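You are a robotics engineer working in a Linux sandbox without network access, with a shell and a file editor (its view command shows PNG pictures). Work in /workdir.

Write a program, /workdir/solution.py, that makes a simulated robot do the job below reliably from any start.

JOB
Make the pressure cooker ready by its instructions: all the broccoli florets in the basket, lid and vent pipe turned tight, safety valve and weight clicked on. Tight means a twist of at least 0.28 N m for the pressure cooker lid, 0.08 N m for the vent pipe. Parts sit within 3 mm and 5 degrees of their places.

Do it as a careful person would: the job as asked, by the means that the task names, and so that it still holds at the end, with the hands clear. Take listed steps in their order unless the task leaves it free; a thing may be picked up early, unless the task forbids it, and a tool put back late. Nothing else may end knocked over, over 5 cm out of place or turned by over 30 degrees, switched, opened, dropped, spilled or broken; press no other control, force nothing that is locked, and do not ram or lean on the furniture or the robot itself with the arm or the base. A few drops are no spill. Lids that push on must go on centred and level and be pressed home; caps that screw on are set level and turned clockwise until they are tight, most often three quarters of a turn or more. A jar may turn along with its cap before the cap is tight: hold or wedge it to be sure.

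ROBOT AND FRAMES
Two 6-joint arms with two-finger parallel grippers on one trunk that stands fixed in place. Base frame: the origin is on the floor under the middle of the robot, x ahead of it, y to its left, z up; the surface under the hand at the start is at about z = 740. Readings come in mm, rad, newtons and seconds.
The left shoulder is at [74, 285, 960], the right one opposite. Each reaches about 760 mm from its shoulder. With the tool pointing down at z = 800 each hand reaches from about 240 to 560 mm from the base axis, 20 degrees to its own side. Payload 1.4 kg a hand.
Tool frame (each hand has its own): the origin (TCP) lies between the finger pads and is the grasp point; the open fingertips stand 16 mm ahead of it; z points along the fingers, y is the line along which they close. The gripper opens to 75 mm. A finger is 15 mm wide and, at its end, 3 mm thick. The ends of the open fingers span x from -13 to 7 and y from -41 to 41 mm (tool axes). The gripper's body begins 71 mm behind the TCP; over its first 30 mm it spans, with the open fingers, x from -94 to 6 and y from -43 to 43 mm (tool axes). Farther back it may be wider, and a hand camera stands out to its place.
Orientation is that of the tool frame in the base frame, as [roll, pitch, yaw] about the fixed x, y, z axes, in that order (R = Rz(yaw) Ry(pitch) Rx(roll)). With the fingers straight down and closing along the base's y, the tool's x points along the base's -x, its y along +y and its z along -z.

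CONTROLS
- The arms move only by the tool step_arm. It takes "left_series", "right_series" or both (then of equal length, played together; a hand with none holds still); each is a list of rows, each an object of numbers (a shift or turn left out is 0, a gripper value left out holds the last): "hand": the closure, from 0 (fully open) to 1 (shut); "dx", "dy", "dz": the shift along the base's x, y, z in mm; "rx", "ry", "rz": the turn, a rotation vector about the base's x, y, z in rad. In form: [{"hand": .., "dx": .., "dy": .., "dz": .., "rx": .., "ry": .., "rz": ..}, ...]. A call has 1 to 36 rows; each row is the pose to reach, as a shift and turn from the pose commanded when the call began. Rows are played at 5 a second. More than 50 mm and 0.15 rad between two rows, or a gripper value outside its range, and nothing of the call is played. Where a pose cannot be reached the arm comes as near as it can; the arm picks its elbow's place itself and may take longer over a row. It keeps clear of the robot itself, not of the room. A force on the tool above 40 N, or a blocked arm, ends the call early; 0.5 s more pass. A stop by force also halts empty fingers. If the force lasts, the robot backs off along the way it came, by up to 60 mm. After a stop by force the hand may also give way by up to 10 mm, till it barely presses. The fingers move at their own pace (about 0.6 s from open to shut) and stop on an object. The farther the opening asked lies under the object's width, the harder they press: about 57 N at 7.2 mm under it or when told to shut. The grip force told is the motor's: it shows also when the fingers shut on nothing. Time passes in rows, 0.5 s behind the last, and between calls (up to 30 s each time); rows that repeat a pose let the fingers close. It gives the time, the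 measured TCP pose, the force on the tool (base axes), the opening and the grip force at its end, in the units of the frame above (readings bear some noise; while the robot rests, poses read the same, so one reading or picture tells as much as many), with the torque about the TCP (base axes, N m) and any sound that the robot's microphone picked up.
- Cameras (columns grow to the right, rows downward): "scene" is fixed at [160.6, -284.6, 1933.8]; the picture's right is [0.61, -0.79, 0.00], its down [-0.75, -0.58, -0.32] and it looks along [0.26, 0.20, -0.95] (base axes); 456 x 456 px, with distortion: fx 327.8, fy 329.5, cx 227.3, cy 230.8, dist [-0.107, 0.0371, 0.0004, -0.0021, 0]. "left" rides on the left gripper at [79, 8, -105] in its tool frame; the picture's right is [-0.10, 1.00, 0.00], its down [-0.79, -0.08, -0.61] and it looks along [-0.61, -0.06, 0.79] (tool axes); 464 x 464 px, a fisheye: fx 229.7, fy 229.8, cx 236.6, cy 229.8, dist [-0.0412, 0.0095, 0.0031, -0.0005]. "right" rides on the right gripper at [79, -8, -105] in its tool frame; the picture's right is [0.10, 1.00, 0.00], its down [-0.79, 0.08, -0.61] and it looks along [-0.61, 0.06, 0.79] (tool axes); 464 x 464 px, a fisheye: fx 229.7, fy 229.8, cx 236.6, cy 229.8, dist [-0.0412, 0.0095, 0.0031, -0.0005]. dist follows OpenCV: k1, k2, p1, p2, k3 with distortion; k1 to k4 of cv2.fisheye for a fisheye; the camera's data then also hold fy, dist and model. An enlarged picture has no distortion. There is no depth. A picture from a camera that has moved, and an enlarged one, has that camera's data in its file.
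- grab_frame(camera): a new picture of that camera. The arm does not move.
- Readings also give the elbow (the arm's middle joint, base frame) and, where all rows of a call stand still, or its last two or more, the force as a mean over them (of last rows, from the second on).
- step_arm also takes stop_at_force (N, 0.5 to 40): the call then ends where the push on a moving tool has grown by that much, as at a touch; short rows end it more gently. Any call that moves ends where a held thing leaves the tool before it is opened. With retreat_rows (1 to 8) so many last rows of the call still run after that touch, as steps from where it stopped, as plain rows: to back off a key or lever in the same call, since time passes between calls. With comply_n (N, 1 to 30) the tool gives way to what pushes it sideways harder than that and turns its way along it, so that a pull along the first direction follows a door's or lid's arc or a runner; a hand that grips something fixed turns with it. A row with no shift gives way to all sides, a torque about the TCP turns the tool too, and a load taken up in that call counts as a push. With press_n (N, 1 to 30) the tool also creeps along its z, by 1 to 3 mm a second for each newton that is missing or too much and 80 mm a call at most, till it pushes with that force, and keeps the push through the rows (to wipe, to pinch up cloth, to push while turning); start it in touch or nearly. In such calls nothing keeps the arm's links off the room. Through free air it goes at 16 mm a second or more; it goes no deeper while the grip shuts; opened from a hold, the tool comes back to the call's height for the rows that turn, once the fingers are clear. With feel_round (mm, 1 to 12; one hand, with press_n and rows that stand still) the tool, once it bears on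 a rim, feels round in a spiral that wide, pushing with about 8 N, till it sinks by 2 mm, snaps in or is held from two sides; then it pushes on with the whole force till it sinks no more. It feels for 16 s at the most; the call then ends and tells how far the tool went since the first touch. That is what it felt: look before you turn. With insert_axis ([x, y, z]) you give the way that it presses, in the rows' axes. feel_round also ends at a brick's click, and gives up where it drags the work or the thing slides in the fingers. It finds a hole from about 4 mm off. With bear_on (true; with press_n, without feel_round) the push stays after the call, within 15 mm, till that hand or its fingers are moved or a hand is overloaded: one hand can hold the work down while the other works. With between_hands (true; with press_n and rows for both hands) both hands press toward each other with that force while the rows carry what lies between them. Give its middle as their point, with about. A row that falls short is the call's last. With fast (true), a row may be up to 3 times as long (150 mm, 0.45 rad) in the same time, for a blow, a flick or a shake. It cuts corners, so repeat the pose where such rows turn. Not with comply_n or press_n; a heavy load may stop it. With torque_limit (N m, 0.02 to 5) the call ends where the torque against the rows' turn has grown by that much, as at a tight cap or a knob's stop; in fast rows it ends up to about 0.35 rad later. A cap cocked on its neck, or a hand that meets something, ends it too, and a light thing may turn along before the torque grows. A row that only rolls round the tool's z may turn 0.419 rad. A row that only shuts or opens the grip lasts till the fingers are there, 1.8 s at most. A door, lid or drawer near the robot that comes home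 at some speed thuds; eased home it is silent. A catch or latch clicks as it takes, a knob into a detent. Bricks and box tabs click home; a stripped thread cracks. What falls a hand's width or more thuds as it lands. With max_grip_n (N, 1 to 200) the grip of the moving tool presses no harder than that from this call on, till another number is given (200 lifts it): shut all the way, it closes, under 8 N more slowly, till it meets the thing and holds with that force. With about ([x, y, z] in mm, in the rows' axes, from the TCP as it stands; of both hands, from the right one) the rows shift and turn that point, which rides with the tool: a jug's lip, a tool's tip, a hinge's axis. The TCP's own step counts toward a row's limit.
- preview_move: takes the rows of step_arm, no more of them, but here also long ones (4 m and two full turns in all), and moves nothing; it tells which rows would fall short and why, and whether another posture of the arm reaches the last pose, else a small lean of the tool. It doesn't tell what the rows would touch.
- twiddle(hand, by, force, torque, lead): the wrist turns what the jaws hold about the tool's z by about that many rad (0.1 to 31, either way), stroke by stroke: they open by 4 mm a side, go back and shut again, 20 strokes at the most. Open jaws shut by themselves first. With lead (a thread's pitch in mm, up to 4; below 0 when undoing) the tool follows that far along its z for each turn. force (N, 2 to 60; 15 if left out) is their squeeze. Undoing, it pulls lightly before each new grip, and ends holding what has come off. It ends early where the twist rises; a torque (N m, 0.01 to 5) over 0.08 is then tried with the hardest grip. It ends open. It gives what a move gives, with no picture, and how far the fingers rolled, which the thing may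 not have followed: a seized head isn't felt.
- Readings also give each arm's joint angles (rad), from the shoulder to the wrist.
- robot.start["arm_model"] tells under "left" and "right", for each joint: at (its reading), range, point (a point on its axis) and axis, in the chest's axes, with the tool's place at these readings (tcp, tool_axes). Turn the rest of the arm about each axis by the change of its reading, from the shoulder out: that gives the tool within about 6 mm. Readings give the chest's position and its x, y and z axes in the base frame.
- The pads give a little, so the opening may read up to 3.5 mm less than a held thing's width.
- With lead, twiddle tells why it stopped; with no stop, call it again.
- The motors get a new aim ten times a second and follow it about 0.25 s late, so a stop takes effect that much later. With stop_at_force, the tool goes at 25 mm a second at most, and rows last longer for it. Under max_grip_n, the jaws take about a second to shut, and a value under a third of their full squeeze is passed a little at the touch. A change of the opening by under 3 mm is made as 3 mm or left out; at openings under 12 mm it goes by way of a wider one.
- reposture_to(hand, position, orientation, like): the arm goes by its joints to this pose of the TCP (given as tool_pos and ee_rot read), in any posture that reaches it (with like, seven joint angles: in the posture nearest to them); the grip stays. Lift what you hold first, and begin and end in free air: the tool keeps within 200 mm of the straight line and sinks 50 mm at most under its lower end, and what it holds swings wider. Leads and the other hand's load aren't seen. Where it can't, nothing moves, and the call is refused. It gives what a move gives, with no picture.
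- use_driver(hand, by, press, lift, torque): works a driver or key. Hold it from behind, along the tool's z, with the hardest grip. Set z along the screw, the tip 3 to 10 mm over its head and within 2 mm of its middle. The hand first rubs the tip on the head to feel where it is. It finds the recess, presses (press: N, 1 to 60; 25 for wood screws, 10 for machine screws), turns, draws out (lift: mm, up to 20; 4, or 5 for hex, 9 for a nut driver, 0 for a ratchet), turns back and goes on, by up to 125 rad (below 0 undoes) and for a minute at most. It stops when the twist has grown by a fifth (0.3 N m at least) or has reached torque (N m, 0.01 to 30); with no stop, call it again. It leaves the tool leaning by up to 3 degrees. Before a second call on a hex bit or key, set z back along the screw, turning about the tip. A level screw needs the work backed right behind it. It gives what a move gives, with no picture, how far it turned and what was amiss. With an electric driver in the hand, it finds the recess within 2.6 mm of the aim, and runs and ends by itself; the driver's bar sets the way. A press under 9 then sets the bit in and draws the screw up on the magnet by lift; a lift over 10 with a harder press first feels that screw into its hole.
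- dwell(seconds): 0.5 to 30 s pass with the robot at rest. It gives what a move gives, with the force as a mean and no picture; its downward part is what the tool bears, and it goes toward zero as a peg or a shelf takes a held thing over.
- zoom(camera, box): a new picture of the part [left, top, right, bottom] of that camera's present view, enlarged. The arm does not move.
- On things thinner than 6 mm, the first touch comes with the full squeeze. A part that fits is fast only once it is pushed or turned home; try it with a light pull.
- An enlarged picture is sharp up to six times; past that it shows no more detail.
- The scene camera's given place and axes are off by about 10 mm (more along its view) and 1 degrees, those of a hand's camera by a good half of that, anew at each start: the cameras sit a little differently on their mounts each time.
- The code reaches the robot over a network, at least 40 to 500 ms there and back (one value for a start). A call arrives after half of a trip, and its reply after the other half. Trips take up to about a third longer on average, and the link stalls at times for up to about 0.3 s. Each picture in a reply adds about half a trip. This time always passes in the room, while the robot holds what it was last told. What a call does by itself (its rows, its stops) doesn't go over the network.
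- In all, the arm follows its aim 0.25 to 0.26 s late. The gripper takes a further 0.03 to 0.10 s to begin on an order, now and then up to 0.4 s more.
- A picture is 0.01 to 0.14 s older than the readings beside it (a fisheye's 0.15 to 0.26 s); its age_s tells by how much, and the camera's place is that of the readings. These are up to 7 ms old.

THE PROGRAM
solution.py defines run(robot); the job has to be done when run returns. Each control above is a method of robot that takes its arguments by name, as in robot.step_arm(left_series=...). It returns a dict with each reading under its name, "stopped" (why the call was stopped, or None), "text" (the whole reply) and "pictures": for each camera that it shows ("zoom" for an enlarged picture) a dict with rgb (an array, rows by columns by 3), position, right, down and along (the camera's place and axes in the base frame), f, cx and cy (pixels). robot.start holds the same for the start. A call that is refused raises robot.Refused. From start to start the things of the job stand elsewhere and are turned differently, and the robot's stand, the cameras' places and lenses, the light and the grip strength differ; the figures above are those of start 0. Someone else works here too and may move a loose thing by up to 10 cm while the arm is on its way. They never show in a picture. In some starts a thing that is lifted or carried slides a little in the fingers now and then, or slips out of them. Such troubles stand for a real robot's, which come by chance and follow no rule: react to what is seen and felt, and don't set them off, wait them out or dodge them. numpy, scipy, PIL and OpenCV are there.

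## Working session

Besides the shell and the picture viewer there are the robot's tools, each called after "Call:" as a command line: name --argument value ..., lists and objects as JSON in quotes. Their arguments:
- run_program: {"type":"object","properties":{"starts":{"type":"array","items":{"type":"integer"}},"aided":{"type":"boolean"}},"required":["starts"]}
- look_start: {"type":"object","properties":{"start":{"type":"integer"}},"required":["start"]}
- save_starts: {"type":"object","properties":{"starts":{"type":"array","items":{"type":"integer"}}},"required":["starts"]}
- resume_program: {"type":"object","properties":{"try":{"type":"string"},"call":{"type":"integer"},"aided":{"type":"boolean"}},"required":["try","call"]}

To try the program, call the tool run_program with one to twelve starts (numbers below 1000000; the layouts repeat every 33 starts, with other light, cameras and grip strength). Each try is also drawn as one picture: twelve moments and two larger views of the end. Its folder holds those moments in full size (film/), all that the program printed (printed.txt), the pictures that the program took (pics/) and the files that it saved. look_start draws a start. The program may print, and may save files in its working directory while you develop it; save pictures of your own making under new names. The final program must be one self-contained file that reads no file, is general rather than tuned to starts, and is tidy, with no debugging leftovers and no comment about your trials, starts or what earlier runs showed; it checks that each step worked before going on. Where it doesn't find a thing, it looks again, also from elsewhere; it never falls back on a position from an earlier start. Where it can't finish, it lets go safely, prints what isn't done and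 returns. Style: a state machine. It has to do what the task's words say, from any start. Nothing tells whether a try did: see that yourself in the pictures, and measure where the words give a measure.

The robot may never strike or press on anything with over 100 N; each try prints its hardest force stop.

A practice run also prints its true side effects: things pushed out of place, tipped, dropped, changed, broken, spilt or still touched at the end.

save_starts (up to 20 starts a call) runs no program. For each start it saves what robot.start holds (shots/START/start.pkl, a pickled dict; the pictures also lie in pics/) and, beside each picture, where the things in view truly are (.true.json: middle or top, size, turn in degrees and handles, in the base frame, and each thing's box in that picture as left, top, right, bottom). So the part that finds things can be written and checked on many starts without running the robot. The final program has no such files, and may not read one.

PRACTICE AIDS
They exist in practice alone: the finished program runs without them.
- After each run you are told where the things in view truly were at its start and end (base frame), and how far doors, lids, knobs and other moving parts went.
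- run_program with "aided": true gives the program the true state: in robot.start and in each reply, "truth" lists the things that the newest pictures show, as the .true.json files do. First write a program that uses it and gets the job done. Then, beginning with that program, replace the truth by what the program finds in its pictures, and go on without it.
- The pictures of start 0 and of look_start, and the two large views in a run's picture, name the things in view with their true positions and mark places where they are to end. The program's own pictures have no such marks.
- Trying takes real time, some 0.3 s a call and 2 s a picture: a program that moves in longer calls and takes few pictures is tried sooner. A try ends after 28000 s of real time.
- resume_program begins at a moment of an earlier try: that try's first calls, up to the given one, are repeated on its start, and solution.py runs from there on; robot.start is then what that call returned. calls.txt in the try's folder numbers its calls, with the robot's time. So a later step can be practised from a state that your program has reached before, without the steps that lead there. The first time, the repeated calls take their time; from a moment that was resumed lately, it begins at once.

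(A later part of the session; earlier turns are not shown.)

Call:
run_program --starts '[45,54,87,78,42,43]' --aided true

```text
start 45: the program ran to its end; ended at 1156 s after 626 calls; force stops 0; side effects: none; picture: runs/044_start45/film.png
truly, at the start (base frame, mm): pressure cooker pot middle [470.0, 60.0, 797.0], turned -90.0 degrees; steamer trivet middle [338.0, 285.0, 752.0], turned -88.0 degrees; steamer basket middle [335.0, -140.0, 777.0], turned -90.0 degrees; broccoli floret middle [280.0, 135.0, 768.0], turned -90.0 degrees; broccoli floret middle [280.0, 60.0, 769.0], turned -90.0 degrees; broccoli floret middle [280.0, -15.0, 768.0], turned -90.0 degrees; sealing ring middle [490.0, -295.0, 759.0], turned -90.0 degrees; pressure cooker lid middle [616.0, 422.0, 769.0], turned 139.0 degrees; safety valve middle [452.0, 228.0, 750.0], turned 115.0 degrees; vent pipe middle [270.0, -284.0, 748.0], turned -170.0 degrees; pressure weight middle [332.0, -335.0, 756.0], turned 70.0 degrees; cream prep board middle [285.0, 60.0, 744.0], turned -90.0 degrees; long drying board middle [490.0, -295.0, 747.0], turned -90.0 degrees; valve holder middle [310.0, 410.0, 744.0], turned -90.0 degrees
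truly, at the end (base frame, mm): pressure cooker pot middle [404.0, 279.0, 797.0], turned 1.0 degrees; pressure cooker lid middle [404.0, 279.0, 874.0], turned 39.0 degrees; vent pipe middle [445.0, 312.0, 888.0], turned 149.0 degrees; pressure weight middle [445.0, 312.0, 903.0], turned 71.0 degrees; valve holder middle [310.0, 410.0, 744.0], turned -90.0 degrees; long drying board middle [490.0, -295.0, 747.0], turned -90.0 degrees
Done.

start 54: the program ran to its end; ended at 1146 s after 631 calls; force stops 0; side effects: none; picture: runs/044_start54/film.png
truly, at the start (base frame, mm): pressure cooker pot middle [560.0, 114.0, 797.0], turned -89.0 degrees; steamer trivet middle [381.0, 314.0, 752.0], turned -75.0 degrees; steamer basket middle [342.0, -114.0, 777.0], turned -92.0 degrees; broccoli floret middle [330.0, 185.0, 768.0], turned -90.0 degrees; broccoli floret middle [270.0, 115.0, 759.0], turned -155.0 degrees; broccoli floret middle [330.0, 35.0, 768.0], turned -90.0 degrees; sealing ring middle [558.0, -269.0, 759.0], turned -86.0 degrees; pressure cooker lid middle [569.0, 423.0, 769.0], turned -81.0 degrees; safety valve middle [372.0, 520.0, 750.0], turned 155.0 degrees; vent pipe middle [361.0, -232.0, 748.0], turned -85.0 degrees; pressure weight middle [297.0, -275.0, 756.0], turned 47.0 degrees; valve holder middle [360.0, 460.0, 744.0], turned -90.0 degrees; cream prep board middle [335.0, 110.0, 744.0], turned -90.0 degrees
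truly, at the end (base frame, mm): pressure cooker pot middle [363.0, 341.0, 797.0], turned -164.0 degrees; pressure cooker lid middle [363.0, 341.0, 874.0], turned 84.0 degrees; safety valve middle [357.0, 289.0, 882.0], turned 88.0 degrees; vent pipe middle [369.0, 393.0, 888.0], turned 30.0 degrees; pressure weight middle [369.0, 393.0, 903.0], turned 166.0 degrees; valve holder middle [360.0, 460.0, 744.0], turned -90.0 degrees; long drying board middle [558.0, -269.0, 747.0], turned -86.0 degrees; cream prep board middle [334.0, 111.0, 744.0], turned -90.0 degrees
Trouble: the left arm was stopped: stopped in row 5 (left hand): the held thing left the tool; the commanded pose is now the measured one.
Trouble: the pot is not where it was.
Trouble: the left arm was stopped: stopped in row 4 (left hand): the held thing left the tool; the commanded pose is now the measured one.
Done.

start 87: the program ran to its end; ended at 1035 s after 579 calls; force stops 0; side effects: none; picture: runs/044_start87/film.png
truly, at the start (base frame, mm): pressure cooker pot middle [560.0, 114.0, 797.0], turned -89.0 degrees; steamer trivet middle [381.0, 314.0, 752.0], turned -75.0 degrees; steamer basket middle [342.0, -114.0, 777.0], turned -92.0 degrees; broccoli floret middle [330.0, 185.0, 768.0], turned -90.0 degrees; broccoli floret middle [270.0, 115.0, 759.0], turned -155.0 degrees; broccoli floret middle [330.0, 35.0, 768.0], turned -90.0 degrees; sealing ring middle [558.0, -269.0, 759.0], turned -86.0 degrees; pressure cooker lid middle [569.0, 423.0, 769.0], turned -81.0 degrees; safety valve middle [372.0, 520.0, 750.0], turned 155.0 degrees; vent pipe middle [361.0, -232.0, 748.0], turned -85.0 degrees; pressure weight middle [297.0, -275.0, 756.0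], turned 47.0 degrees; cream prep board middle [335.0, 110.0, 744.0], turned -90.0 degrees; valve holder middle [360.0, 460.0, 744.0], turned -90.0 degrees; long drying board middle [558.0, -269.0, 747.0], turned -86.0 degrees
truly, at the end (base frame, mm): pressure cooker pot middle [263.0, 389.0, 797.0], turned -99.0 degrees; pressure cooker lid middle [263.0, 389.0, 874.0], turned 84.0 degrees; safety valve middle [258.0, 337.0, 882.0], turned 131.0 degrees; vent pipe middle [268.0, 441.0, 888.0], turned 51.0 degrees; pressure weight middle [268.0, 441.0, 903.0], turned 176.0 degrees; valve holder middle [357.0, 458.0, 744.0], turned -91.0 degrees; long drying board middle [558.0, -269.0, 747.0], turned -86.0 degrees; cream prep board middle [335.0, 111.0, 744.0], turned -90.0 degrees
Trouble: the pot is not where it was.
Trouble: the pot is not where it was.
Done.

start 78: the program ran to its end; ended at 1021 s after 574 calls; force stops 0; side effects: none; picture: runs/044_start78/film.png
truly, at the start (base frame, mm): pressure cooker pot middle [470.0, 60.0, 797.0], turned -90.0 degrees; steamer trivet middle [338.0, 285.0, 752.0], turned -88.0 degrees; steamer basket middle [335.0, -140.0, 777.0], turned -90.0 degrees; broccoli floret middle [280.0, 135.0, 768.0], turned -90.0 degrees; broccoli floret middle [280.0, 60.0, 769.0], turned -90.0 degrees; broccoli floret middle [280.0, -15.0, 768.0], turned -90.0 degrees; sealing ring middle [490.0, -295.0, 759.0], turned -90.0 degrees; pressure cooker lid middle [616.0, 422.0, 769.0], turned 139.0 degrees; safety valve middle [452.0, 228.0, 750.0], turned 115.0 degrees; vent pipe middle [270.0, -284.0, 748.0], turned -170.0 degrees; pressure weight middle [332.0, -335.0, 756.0], turned 70.0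 degrees; valve holder middle [310.0, 410.0, 744.0], turned -90.0 degrees; long drying board middle [490.0, -295.0, 747.0], turned -90.0 degrees; cream prep board middle [285.0, 60.0, 744.0], turned -90.0 degrees
truly, at the end (base frame, mm): pressure cooker pot middle [405.0, 276.0, 797.0], turned -3.0 degrees; pressure cooker lid middle [405.0, 276.0, 874.0], turned 32.0 degrees; safety valve middle [361.0, 248.0, 882.0], turned 88.0 degrees; pressure weight middle [449.0, 303.0, 903.0], turned 51.0 degrees; valve holder middle [310.0, 410.0, 744.0], turned -90.0 degrees; long drying board middle [490.0, -295.0, 747.0], turned -90.0 degrees
Done.

start 42: the program ran to its end; ended at 944 s after 525 calls; force stops 0; side effects: none; picture: runs/044_start42/film.png
truly, at the start (base frame, mm): pressure cooker pot middle [570.0, 10.0, 797.0], turned -90.0 degrees; steamer trivet middle [430.0, 210.0, 752.0], turned -70.0 degrees; steamer basket middle [435.0, -190.0, 777.0], turned -90.0 degrees; broccoli floret middle [365.0, 79.0, 768.0], turned -90.0 degrees; broccoli floret middle [365.0, 4.0, 769.0], turned -90.0 degrees; broccoli floret middle [365.0, -71.0, 768.0], turned -90.0 degrees; sealing ring middle [587.0, -361.0, 759.0], turned -89.0 degrees; pressure cooker lid middle [671.0, 343.0, 769.0], turned -40.0 degrees; safety valve middle [351.0, 377.0, 750.0], turned -7.0 degrees; vent pipe middle [397.0, -333.0, 748.0], turned -175.0 degrees; pressure weight middle [449.0, -391.0, 756.0], turned -154.0 degrees; valve holder middle [410.0, 360.0, 744.0], turned -90.0 degrees; cream prep board middle [370.0, 4.0, 744.0], turned -90.0 degrees; long drying board middle [587.0, -361.0, 747.0], turned -89.0 degrees
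truly, at the end (base frame, mm): pressure cooker pot middle [420.0, 246.0, 797.0], turned -5.0 degrees; pressure cooker lid middle [420.0, 246.0, 874.0], turned -123.0 degrees; safety valve middle [448.0, 289.0, 882.0], turned 1.0 degrees; vent pipe middle [391.0, 202.0, 888.0], turned 172.0 degrees; pressure weight middle [391.0, 202.0, 903.0], turned -40.0 degrees
Done.

start 43: the program ran to its end; ended at 957 s after 546 calls; force stops 0; side effects: none; picture: runs/044_start43/film.png
truly, at the start (base frame, mm): pressure cooker pot middle [478.0, 98.0, 797.0], turned 178.0 degrees; steamer trivet middle [325.0, 311.0, 752.0], turned -71.0 degrees; steamer basket middle [297.0, -121.0, 777.0], turned -94.0 degrees; broccoli floret middle [271.0, 182.0, 768.0], turned -90.0 degrees; broccoli floret middle [272.0, 107.0, 769.0], turned -90.0 degrees; broccoli floret middle [272.0, 32.0, 768.0], turned -90.0 degrees; sealing ring middle [513.0, -219.0, 759.0], turned -76.0 degrees; pressure cooker lid middle [543.0, 340.0, 769.0], turned -70.0 degrees; safety valve middle [227.0, 453.0, 750.0], turned -38.0 degrees; vent pipe middle [338.0, -234.0, 748.0], turned -5.0 degrees; pressure weight middle [333.0, -318.0, 756.0], turned -5.0 degrees; cream prep board middle [276.0, 107.0, 744.0], turned -90.0 degrees; long drying board middle [513.0, -219.0, 747.0], turned -76.0 degrees; valve holder middle [310.0, 460.0, 744.0], turned -90.0 degrees
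truly, at the end (base frame, mm): pressure cooker pot middle [424.0, 295.0, 797.0], turned -178.0 degrees; pressure cooker lid middle [424.0, 295.0, 874.0], turned -98.0 degrees; safety valve middle [432.0, 347.0, 882.0], turned -82.0 degrees; vent pipe middle [417.0, 244.0, 887.0], turned -92.0 degrees; pressure weight middle [417.0, 244.0, 903.0], turned 37.0 degrees; valve holder middle [310.0, 460.0, 744.0], turned -90.0 degrees; long drying board middle [513.0, -219.0, 747.0], turned -76.0 degrees; cream prep board middle [276.0, 107.0, 744.0], turned -90.0 degrees
Done.
```

View /workdir/runs/044_start45/film.png

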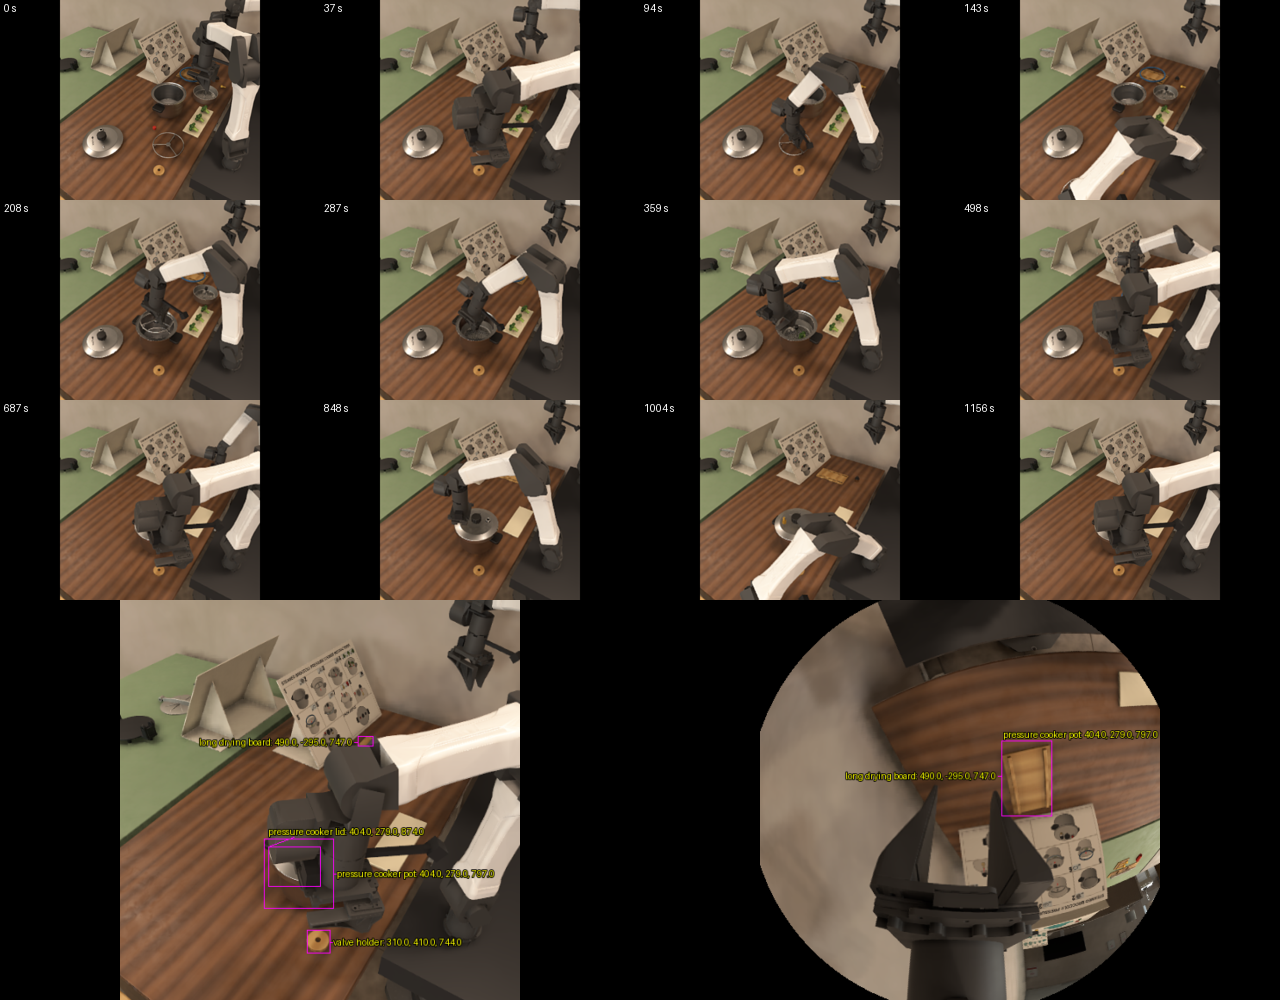

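```bash
cd /workdir; grep -h "sits\|heard" runs/044_start45/debug.txt | cut -c1-150; ls runs/044_start45 | grep -v state_ ; ls runs/044_start45/film | head -30
```

```text
   sits vent pipe [-0.5 -1.2  4.2] 0.5868435078074488 0.61
   sits vent pipe [-0.5  0.4  0.7] 0.6446313377432645 0.64
   sits safety valve [-0.6 -0.5  1. ] 0.19480939056625904 0.73
   ~~ ['heard: snap']
   sits safety valve [-0.6 -0.4 -0.2] 0.21807375211768576 0.74
   sits weight [0.2 0.3 0.8] 1.2677607817778311 0.57
   ~~ ['heard: snap']
   sits weight [ 0.1  0.4 -0.4] 1.2308357045162552 0.58
calls.txt
debug.txt
film
film.png
log.pkl
pics
printed.txt
solution.py
00_0s.png
01_37s.png
02_94s.png
03_143s.png
04_208s.png
05_287s.png
06_359s.png
07_498s.png
08_687s.png
09_848s.png
10_1004s.png
11_1156s.png
```

```bash
cd /workdir && cat dev/src/00_head.py dev/src/10_geom.py dev/src/20_kin.py dev/src/30_view.py dev/src/35_fit.py
```

```text
"""Assemble the pressure cooker by its instruction card, as a state machine.

The arms' readings are some degrees off, so every fine move is steered by the hand camera:
models of the parts are fitted to its pictures and the hand moves relative to what it sees.
Lengths are in mm, angles in rad, poses are 4 x 4 matrices in the base frame.
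"""
import collections
import contextlib
import itertools
import copy
import functools
import re

import cv2
import numpy as np
from scipy import ndimage
from scipy.spatial.transform import Rotation

rad = np.radians
TABLE = 740.0
UP = np.array([0.0, 0.0, 1.0])


# ---------------------------------------------------------------- geometry

class Trouble(Exception):
    """A step did not work out."""


def norm(v):
    return float(np.linalg.norm(v))


def unit(v):
    v = np.asarray(v, float)
    return v / (np.linalg.norm(v, axis=-1, keepdims=True) + 1e-12)


def wrap(angle):
    return (angle + np.pi) % (2 * np.pi) - np.pi


def heading(v):
    return float(np.arctan2(v[1], v[0]))


def toward(angle):
    return np.array([np.cos(angle), np.sin(angle), 0.0])


def turn(vector):
    return cv2.Rodrigues(np.asarray(vector, float))[0]


def turn_vector(matrix):
    return Rotation.from_matrix(matrix).as_rotvec()


def turn_onto(a, b):
    """The shortest turn that takes direction a to direction b."""
    axis = np.cross(a, b)
    return turn(unit(axis) * np.arctan2(norm(axis), np.dot(a, b)))


def pose(place, axes=None):
    result = np.eye(4)
    result[:3, 3] = place
    if axes is not None:
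        result[:3, :3] = axes
    return result


def inverse(frame):
    return pose(-frame[:3, :3].T @ frame[:3, 3], frame[:3, :3].T)


def spun(frame, angles):
    """The frame turned about its own z by each of the angles."""
    return frame @ np.array([pose(np.zeros(3), turn(angle * UP)) for angle in angles])


def apply(frame, points):
    return np.asarray(points, float) @ frame[:3, :3].T + frame[:3, 3]


def shifted(frame, shift):
    return pose(frame[:3, 3] + shift, frame[:3, :3])


def raised(frame, height):
    return pose(height * UP) @ frame


def backed(tool, distance):
    return tool @ pose(-distance * UP)


def turned(frame, matrix, about=None):
    """The frame turned by a matrix in the base's axes, about a point or its own origin."""
    about = frame[:3, 3] if about is None else about
    return pose(about + matrix @ (frame[:3, 3] - about), matrix @ frame[:3, :3])


def blend(a, b, share):
    matrix = turn(share * turn_vector(b[:3, :3] @ a[:3, :3].T))
    return pose(a[:3, 3] + share * (b[:3, 3] - a[:3, 3]), matrix @ a[:3, :3])


def gap(a, b):
    """Distance and angle between two poses."""
    return norm(a[:3, 3] - b[:3, 3]), norm(turn_vector(a[:3, :3] @ b[:3, :3].T))


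def levelled(frame, axis=UP):
    """The frame with its z turned onto the axis."""
    return turned(frame, turn_onto(frame[:3, 2], axis))


def tilt_of(frame):
    return float(np.arccos(np.clip(frame[2, 2], -1, 1)))


def flat_distance(a, b):
    return norm(np.subtract(a[:2], b[:2]))


def tool_axes(yaw, lean=0.0, lean_to=None):
    """Fingers down with the camera looking toward yaw, then leaning to point toward lean_to."""
    lean_to = yaw if lean_to is None else lean_to
    return turn(lean * toward(lean_to - np.pi / 2)) @ turn(yaw * UP) @ np.diag([-1.0, 1.0, -1.0])


def circle(radius, height=0.0, count=24, centre=(0.0, 0.0)):
    angle = np.arange(count) * 2 * np.pi / count
    return np.stack([centre[0] + radius * np.cos(angle), centre[1] + radius * np.sin(angle),
                     np.full(count, float(height))], 1)


# ---------------------------------------------------------------- the arm's reach and the hand's shape

UPPER_ARM, FOREARM, FOREARM_BEND, SHOULDER_OUT = 264.0, 252.2, 0.240, 20.0
WRIST_DROP, HAND_LENGTH, HAND_CRANK = 73.9, 166.4, 45.0
FINGERTIP = 16.0
FULL_OPENING = 75.0
FOREARM_BALLS = np.tile([52.0, 0.0], (6, 1))


class Reach:
    """Where one arm can put its tool. A posture is azimuth, radius, height, pitch, side lean and roll."""

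    def __init__(self, foot):
        self.foot = np.array(foot, float)

    def distance(self, place):
        return flat_distance(place, self.foot)

    def bearing(self, place):
        return heading(np.subtract(place[:2], self.foot[:2]))

    def posture(self, tools):
        cross = tools[..., :3, :] @ [-HAND_CRANK, 0, -HAND_LENGTH, 1] - self.foot
        azimuth = np.arctan2(cross[..., 1], cross[..., 0])
        cos, sin = np.cos(azimuth), np.sin(azimuth)
        x, z = [(cos * tools[..., 0, k] + sin * tools[..., 1, k], cos * tools[..., 1, k] - sin * tools[..., 0, k],
                 tools[..., 2, k]) for k in (0, 2)]
        pitch, side = np.arctan2(z[0], -z[2]), np.arcsin(np.clip(z[1], -1, 1))
        ahead, over = np.cos(pitch) * x[0] + np.sin(pitch) * x[2], np.cos(pitch) * x[2] - np.sin(pitch) * x[0]
        roll = np.arctan2(-np.cos(side) * x[1] - np.sin(side) * over, -ahead)
        return np.array([azimuth, np.hypot(cross[..., 0], cross[..., 1]), cross[..., 2], pitch, side, roll])

    def tool(self, posture):
        azimuth, radius, height, pitch, side, roll = posture
        axes = turn(azimuth * UP) @ turn([0, -pitch, 0]) @ turn([side, 0, 0]) @ tool_axes(roll)
        cross = self.foot + radius * toward(azimuth) + height * UP
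        return pose(cross + axes @ [HAND_CRANK, 0, HAND_LENGTH], axes)

    @staticmethod
    def fold(radius, height, pitch):
        """The wrist's place out from and over the shoulder, the upper arm's angle and the elbow's bend."""
        out = radius - WRIST_DROP * np.sin(pitch) - SHOULDER_OUT
        up = height + WRIST_DROP * np.cos(pitch)
        cosine = (out ** 2 + up ** 2 - UPPER_ARM ** 2 - FOREARM ** 2) / (2 * UPPER_ARM * FOREARM)
        bend = np.arccos(np.clip(cosine, -1, 1))
        shoulder = np.arctan2(out, up) - np.arctan2(FOREARM * np.sin(bend), UPPER_ARM + FOREARM * np.cos(bend))
        return out, up, shoulder, bend

    def joints(self, tool):
        """A point on each joint's axis, and the axis."""
        azimuth, radius, height, pitch, _, _ = self.posture(tool)
        out, up, shoulder, _ = self.fold(radius, height, pitch)
        ahead, across = toward(azimuth), toward(azimuth + np.pi / 2)
        root = self.foot + SHOULDER_OUT * ahead
        cross = self.foot + radius * ahead + height * UP
        return [(self.foot, UP), (root, across),
                (root + UPPER_ARM * (np.sin(shoulder) * ahead + np.cos(shoulder) * UP), across),
                (root + out * ahead + up * UP, across),
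                (cross, np.cos(pitch) * ahead + np.sin(pitch) * UP), (cross, tool[:3, 2])]

    def forearm(self, tools):
        """The middles of the balls that fill the forearm, from the wrist to the elbow."""
        azimuth, radius, height, pitch, _, _ = self.posture(tools)[..., None]
        out, up, shoulder, _ = self.fold(radius, height, pitch)
        shares = np.linspace(0, 1, len(FOREARM_BALLS))
        out = SHOULDER_OUT + out + shares * (UPPER_ARM * np.sin(shoulder) - out)
        up = up + shares * (UPPER_ARM * np.cos(shoulder) - up)
        return self.foot + np.stack([out * np.cos(azimuth), out * np.sin(azimuth), up], -1)

    def slack(self, tools, wrist_error=0.0, roll_error=0.0):
        """How far the poses are inside the arm's limits, in mm (a hundredth of a rad counts as one)."""
        _, radius, height, pitch, side, roll = self.posture(tools)
        out, up, shoulder, bend = self.fold(radius, height, pitch)
        elbow = bend + FOREARM_BEND
        wrist = np.pi - pitch - shoulder - elbow - wrist_error
        joints = [2.95 - elbow, shoulder + 0.6, 1.5 - abs(wrist), 1.35 - abs(side), 1.96 - abs(roll + roll_error)]
        return np.min([UPPER_ARM + FOREARM - 7 - np.hypot(out, up), out - 110, 100 * np.min(joints, 0)], 0)


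def hand_shape(opening):
    """Balls (x, y, z, radius, allowance) in the tool frame that fill the fingers, the gripper's body and the camera.

    The allowance counts as clearance: the fingertips are placed better than the rest and have to come close.
    """
    balls = []
    for side in (-1, 1):
        for x, z, thick, radius in ((-2, 13, 3, 3), (2, 2, 5, 4), (-9, 2, 5, 4), (0, -16, 12, 6), (-17, -16, 10, 6),
                                    (-2, -38, 22, 9), (-38, -38, 16, 8), (-8, -60, 34, 10), (-45, -60, 30, 10),
                                    (-66, -56, 16, 8), (-86, -70, 20, 9)):
            balls.append((x, side * (opening / 2 + max(thick - radius, radius / 2)), z, radius))
        balls += [(x, side * 32, -88, 13) for x in (-6, -44, -82)]
    balls += [(-44, 0, -120, 32), (-44, 0, -166, 34), (-90, 0, -180, 40), (-44, 0, -230, 45)]
    balls += [(x, 0, -135 + 0.16 * (x + 16), 8) for x in (0, 20, 40, 60)] + [(88, y, -116, 21) for y in (-11, 11)]
    balls = np.array(balls, float)
    return np.column_stack([balls, np.clip(0.15 * (balls[:, 2] + 30), 0, 6)])


def carried(tools, balls):
    """For each pose of the tool, the middles of the balls that ride with it."""
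    return np.einsum("...ij,nj->...ni", tools[..., :3, :3], balls[:, :3]) + tools[..., None, :3, 3]


def fingertips(opening):
    """The foremost corners of the fingers in the tool frame."""
    return np.array([(x, side * (opening / 2 + 1), z) for x, z in ((6.8, 16.8), (-4.6, 16.7), (-19, 0)) for side in (-1, 1)])


def hand_blocks(opening):
    """Convex blocks in the tool frame that cover what the hand camera sees of its own hand."""
    tip = [(7, 0, 17), (8, 2, 15), (8.5, 6.5, -13.5), (8.5, 0, -13.5), (-5, 0, 17), (-19, 0, 0), (-31, 0, -13.5)]
    root = [(8.5, 6.5, -13.5), (8.5, 0, -13.5), (-31, 0, -13.5), (9.5, 22.5, -52), (10, 26, -68), (10, 0, -68),
            (-44, 0, -29.5), (-90, 0, -68), (-90, 20, -68)]
    blocks = [(np.array(block) + [0, opening / 2, 0]) * [1, side, 1] for block in (tip, root) for side in (-1, 1)]
    for xs, ys, zs in (((-94, 10), (-50, 50), (-105, -60)), ((-76, -10), (-34, 34), (-190, -100))):
        blocks.append(np.array([(x, y, z) for x in xs for y in ys for z in zs], float))
    return blocks


# ---------------------------------------------------------------- pictures

class View:
    """One picture of a hand camera, with the camera's and the tool's pose at that moment."""

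    def __init__(self, picture, arm):
        self.rgb = np.asarray(picture["rgb"])
        self.size = self.rgb.shape[0]
        self.focal = np.array([picture["f"], picture.get("fy", picture["f"])], float)
        self.centre = np.array([picture["cx"], picture["cy"]], float)
        self.fisheye = np.array(picture["dist"], float) if picture.get("model") == "fisheye" else None
        self.arm, self.reading, self.opening = arm, arm.reading, arm.opening
        self.aim()

    def aim(self):
        """Take the poses from the arm's present calibration."""
        self.tool = self.arm.actual(self.reading)
        self.camera = self.arm.camera(self.tool)
        self.eye = self.camera[:3, 3]

    def spread(self, angle):
        square = angle * angle
        k = self.fisheye
        return 1 + square * (k[0] + square * (k[1] + square * (k[2] + square * k[3])))

    def project(self, points):
        local = (np.asarray(points, float) - self.eye) @ self.camera[:3, :3]
        if self.fisheye is None:
            flat = local[..., :2] / np.maximum(local[..., 2:], 1.0)
        else:
            off = np.linalg.norm(local[..., :2], axis=-1, keepdims=True) + 1e-9
            angle = np.arctan2(off, local[..., 2:])
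            flat = local[..., :2] / off * angle * self.spread(angle)
        return flat * self.focal + self.centre

    def rays(self, pixels):
        flat = (np.asarray(pixels, float) - self.centre) / self.focal
        if self.fisheye is None:
            local = np.concatenate([flat, np.ones_like(flat[..., :1])], -1)
        else:
            off = np.linalg.norm(flat, axis=-1, keepdims=True) + 1e-9
            angle = off
            for _ in range(6):
                angle = off / self.spread(angle)
            local = np.concatenate([flat / off * np.sin(angle), np.cos(angle)], -1)
        return unit(local) @ self.camera[:3, :3].T

    def on_level(self, pixels, height):
        rays = self.rays(pixels)
        return self.eye + rays * (height - self.eye[2]) / np.minimum(rays[..., 2:], -1e-3)

    def sample(self, image, pixels):
        pixels = np.asarray(pixels, np.float32)
        flat = pixels.reshape(-1, pixels.shape[-2], 2)
        values = cv2.remap(image, flat[..., 0], flat[..., 1], cv2.INTER_LINEAR, borderMode=cv2.BORDER_REPLICATE)
        return values.reshape(pixels.shape[:-1] + image.shape[2:])

    def logs(self, blur):
        return np.log(cv2.GaussianBlur(self.rgb.astype(np.float32), (0, 0), blur) + 8)

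    def covered(self, bodies):
        """The pixels that convex bodies, given by their corners, take up."""
        mask = np.zeros((self.size, self.size), np.uint8)
        for corners in bodies:
            pixels = np.clip(self.project(corners), -20000, 20000)
            cv2.fillConvexPoly(mask, cv2.convexHull(np.round(pixels).astype(np.int32)), 1)
        return mask > 0

    def past(self, *things):
        """The same picture without the parts that those things hide."""
        view = copy.copy(self)
        view.clear = self.clear * ~self.covered([body for thing in things for body in thing.solids()])
        return view

    def clear(self):
        """1 where the picture shows the room, 0 on the hand itself and outside the lens's circle."""
        shares = np.linspace(0, 1, 5)[:, None, None, None]
        blocks = [(block[:, None] + shares * (block - block[:, None])).reshape(-1, 3) for block in hand_blocks(self.opening)]
        mask = (~self.covered([apply(self.tool, block) for block in blocks])).astype(np.uint8)
        if self.fisheye is not None:
            rows, columns = np.indices(mask.shape)
            mask[np.hypot(columns - self.centre[0], rows - self.centre[1]) > 1.03 * self.focal[0]] = 0
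        return cv2.erode(mask, np.ones((5, 5), np.uint8), borderType=cv2.BORDER_CONSTANT, borderValue=0)

    def shows(self, pixels):
        columns, rows = np.moveaxis(np.clip(np.round(pixels), 0, self.size - 1).astype(int), -1, 0)
        return self.clear[rows, columns] > 0

    def sharp(self):
        return self.logs(0.7 if self.focal[0] < 500 else 1.1)


# ---------------------------------------------------------------- fitting edge models to pictures

# What changes in the logarithms of red, green and blue on leaving a thing across its edge.
ANY = (0.0, 0.0, 0.0)
GREY = (1.0, 0.0, -1.0)
DARK = (0.6, 0.3, 0.0)
LIGHT = (-0.33, -0.33, -0.33)
BLUE = (0.7, 0.0, -0.7)
RED = (-0.7, 0.7, 0.0)
BRASS = (0.0, -1.0, 1.0)


def edges(points, along, outward, colour, weight=1.0):
    """Rows of point, tangent, outward direction, colour change and weight, in a thing's own frame."""
    rows = np.empty((len(points), 13))
    rows[:, :3], rows[:, 3:6], rows[:, 6:9], rows[:, 9:12], rows[:, 12] = points, along, outward, colour, weight
    return rows


def rim(radius, height, colour, count=60, weight=1.0, centre=(0.0, 0.0)):
    outward = circle(1.0, 0.0, count)
    return edges(circle(radius, height, count, centre), np.cross(UP, outward), outward, colour, weight)


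def wire(middles, along, thickness, eye, colour, weight=1.0):
    """Both flanks of a round wire, as seen from the eye."""
    side = unit(np.cross(along, middles - eye))
    return np.vstack([edges(middles + sign * thickness / 2 * side, along, sign * side, colour, weight)
                      for sign in (-1, 1)])


def hoop(radius, height, thickness, eye, colour, count=60, weight=1.0):
    along = np.cross(UP, circle(1.0, 0.0, count))
    return wire(circle(radius, height, count), along, thickness, eye, colour, weight)


def turned_body(profile, centre=(0.0, 0.0), count=48):
    return np.vstack([circle(radius, height, count, centre) for radius, height in profile])


def as_seen(points, eye, toward_point):
    """The points on a picture plane across the line of sight."""
    local = (points - eye) @ turn_onto(UP, unit(toward_point - eye))
    return (1000 * local[:, :2] / np.maximum(local[:, 2:], 1.0)).astype(np.float32)


def outline(body, eye, colour, count=48, weight=1.0):
    """The outline of a convex body, given by its corners, as seen from the eye."""
    middle = body.mean(0)
    flat = as_seen(body, eye, middle)
    order = cv2.convexHull(flat, returnPoints=False)[:, 0]
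    order = np.r_[order, order[0]]
    run = np.r_[0, np.cumsum(np.linalg.norm(np.diff(flat[order], axis=0), axis=1))]
    at = np.interp((np.arange(count) + 0.5) / count * run[-1], run, np.arange(len(order)))
    a, b = body[order[at.astype(int)]], body[order[at.astype(int) + 1]]
    points = a + (at % 1)[:, None] * (b - a)
    return edges(points, unit(b - a), unit(points - middle), colour, weight)


def creases(prism, eye):
    """The edges of an upright prism, given by its lower and then its upper corners, that face the eye."""
    low, high = np.split(prism, 2)
    facing = np.sum((low + np.roll(low, -1, 0)) * (eye - low), 1) > 0
    shown = np.r_[facing | (eye[2] > high[0, 2]), facing | (eye[2] < low[0, 2]), facing | np.roll(facing, 1)]
    a = np.repeat(np.vstack([high, low, low])[shown], 4, 0)
    b = np.repeat(np.vstack([np.roll(high, -1, 0), np.roll(low, -1, 0), high])[shown], 4, 0)
    return edges(a + np.resize([0.2, 0.4, 0.6, 0.8], (len(a), 1)) * (b - a), unit(b - a), UP, ANY)


def not_behind(rows, body, eye, margin=6.0):
    """The rows that a convex body does not cover."""
    middle = body.mean(0)
    hull = cv2.convexHull(as_seen(body, eye, middle))
    depth = [cv2.pointPolygonTest(hull, (float(x), float(y)), True) for x, y in as_seen(rows[:, :3], eye, middle)]
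    return rows[np.array(depth) < -margin] if len(rows) else rows


class Probe:
    """The picture's edges near a model's edges: where they lie across them, and how each shift moves the model."""

    def __init__(self, view, rows, frame, reach, pivot):
        points = apply(frame, rows[:, :3])
        pixels = view.project(points)
        slopes = np.stack([view.project(points + 0.1 * axis) - pixels for axis in np.eye(3)], 2) / 0.1
        along = unit(np.einsum("nij,nj->ni", slopes, rows[:, 3:6] @ frame[:3, :3].T))
        outward = np.einsum("nij,nj->ni", slopes, rows[:, 6:9] @ frame[:3, :3].T)
        normal = along[:, ::-1] * [1, -1]
        normal *= np.where(np.sum(normal * outward, 1, keepdims=True) < 0, -1, 1)
        push = np.einsum("ni,nij->nj", normal, slopes)
        self.jacobian = np.hstack([push, np.cross(points - pivot, push)])
        self.weight = rows[:, 12] * view.shows(pixels)
        self.seen = self.weight.sum() / max(rows[:, 12].sum(), 1e-6)

        offsets = np.arange(-reach - 2, reach + 3)
        across = pixels[:, None] + offsets[:, None] * normal[:, None]
        values = sum(view.sample(view.sharp, across + step * along[:, None]) for step in (-1.5, 0, 1.5)) / 3
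        change = values[:, 2:] - values[:, :-2]
        signed = np.einsum("nkc,nc->nk", change, rows[:, 9:12])
        response = np.where(rows[:, 9:12].any(1)[:, None], signed, np.linalg.norm(change, axis=2) * 0.45)
        before, middle, after = response[:, :-2], response[:, 1:-1], response[:, 2:]
        peaks = np.where((middle > before) & (middle >= after) & view.shows(across[:, 2:-2]), middle, 0)
        best = np.argsort(-peaks, 1)[:, :min(6, reach)]
        fine = 0.5 * (before - after) / np.minimum(before - 2 * middle + after, -1e-6)
        self.place = best - reach + np.clip(np.take_along_axis(fine, best, 1), -0.5, 0.5)
        height = np.maximum(np.take_along_axis(peaks, best, 1) - 0.015, 0)
        self.strength = height / (height + 0.06)

    def match(self, change, width):
        return self.strength * np.exp(-0.5 * ((self.place - (self.jacobian @ change)[:, None]) / width) ** 2)

    def scores(self, changes, width):
        grid = np.arange(-60, 61)
        table = np.max(self.strength[:, None] * np.exp(-0.5 * ((self.place[:, None] - grid[:, None]) / width) ** 2), 2)
        columns = np.clip(np.round(self.jacobian @ changes.T).astype(int) + 60, 0, 120)
        return self.weight @ np.take_along_axis(table, columns, 1) / max(self.weight.sum(), 1e-6)


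class Fit:
    """A pose with the mean strength of the edges that bear it out and the share of the model in view."""

    def __init__(self, frame, score, seen):
        self.frame, self.score, self.seen = frame, score, seen
        self.place = frame[:3, 3]


def leeway(across, up, tilt, yaw=0.01):
    """The inverse spread of a guess at a thing that stands on something."""
    return np.diag(np.array([across, across, up, tilt, tilt, yaw], float) ** -2)


def leeway_in_hand(tool, slide, swing):
    """The same for a thing between the fingers, which can slide along them and swing about their closing line."""
    axes = np.kron(np.eye(2), tool[:3, :3])
    return axes @ np.diag(np.array([slide, 1.2, slide, min(swing, 0.03), swing, 0.03], float) ** -2) @ axes.T


def fit(view, model, guess, information, search=0.0, height=0.0):
    """Fit model(eye) from a guess that has some leeway.

    search is the width in mm over which other starting points are tried; height is that of the pivot.
    """

    def probe(frame, reach):
        rows = model(apply(inverse(frame), view.eye))
        return Probe(view, rows, frame, reach, apply(frame, height * UP))

    def moved(frame, change):
        return shifted(turned(frame, turn(change[3:]), apply(frame, height * UP)), change[:3])

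    def offset(frame):
        return np.r_[apply(frame, height * UP) - apply(guess, height * UP),
                     turn_vector(frame[:3, :3] @ guess[:3, :3].T)]

    def refine(frame, widths):
        for width in widths:
            edge, change, off = probe(frame, int(3 * width) + 3), np.zeros(6), offset(frame)
            for _ in range(5):
                match = edge.match(change, width)
                mass = match.sum(1) + 1e-9
                weight = 0.3 * edge.weight * match.max(1) * mass / (mass + 0.1) / width ** 2
                wanted = np.sum(match * edge.place, 1) / mass
                normal = edge.jacobian.T * weight
                change = np.linalg.solve(normal @ edge.jacobian + information,
                                         normal @ wanted - information @ off)
            frame = moved(frame, change)
        return Fit(frame, edge.weight @ edge.match(change, 1.0).max(1) / max(edge.weight.sum(), 1e-6), edge.seen)

    def scanned(depth):
        """The best starting points at one distance from the eye."""
        frame = shifted(guess, depth * sight[:, 2])
        scale = norm(view.project(pivot + depth * sight[:, 2] + sight[:, 0]) - view.project(pivot))
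        reach = int(np.clip(search * scale, 4, 45))
        steps = np.arange(-reach, reach + 1, 1.5) / scale
        grid = np.stack(np.meshgrid(steps, steps, [0.0], indexing="ij"), -1)[:, :, 0] @ sight.T
        changes = np.concatenate([grid, 0 * grid], -1)
        edge = probe(frame, reach + 6)
        scores = edge.scores(changes.reshape(-1, 6), 1.8).reshape(grid.shape[:2]) * min(1, 3 * edge.seen)
        tops = np.argwhere(scores == ndimage.maximum_filter(scores, 5))
        return [(scores[i, j], moved(frame, changes[i, j])) for i, j in tops]

    starts = [guess]
    if search:
        pivot = apply(guess, height * UP)
        sight = turn_onto(UP, unit(pivot - view.eye))
        pixels = view.project(apply(guess, model(apply(inverse(guess), view.eye))[:, :3]))
        step = 3.0 * norm(pivot - view.eye) / np.linalg.norm(pixels - pixels.mean(0), axis=1).mean()
        count = int(np.clip(round(2 / np.sqrt(information[2, 2]) / step), 0, 7))
        found = sum((scanned(k * step) for k in range(-count, count + 1)), [])
        starts += [frame for _, frame in sorted(found, key=lambda one: -one[0])[:6]]
    rough = [refine(start, (3.0, 2.0, 1.3)) for start in starts]
    best = max(rough, key=lambda one: one.score * one.seen ** 0.25
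               - 0.004 * offset(one.frame) @ information @ offset(one.frame))
    return refine(best.frame, (1.0, 0.8))
```

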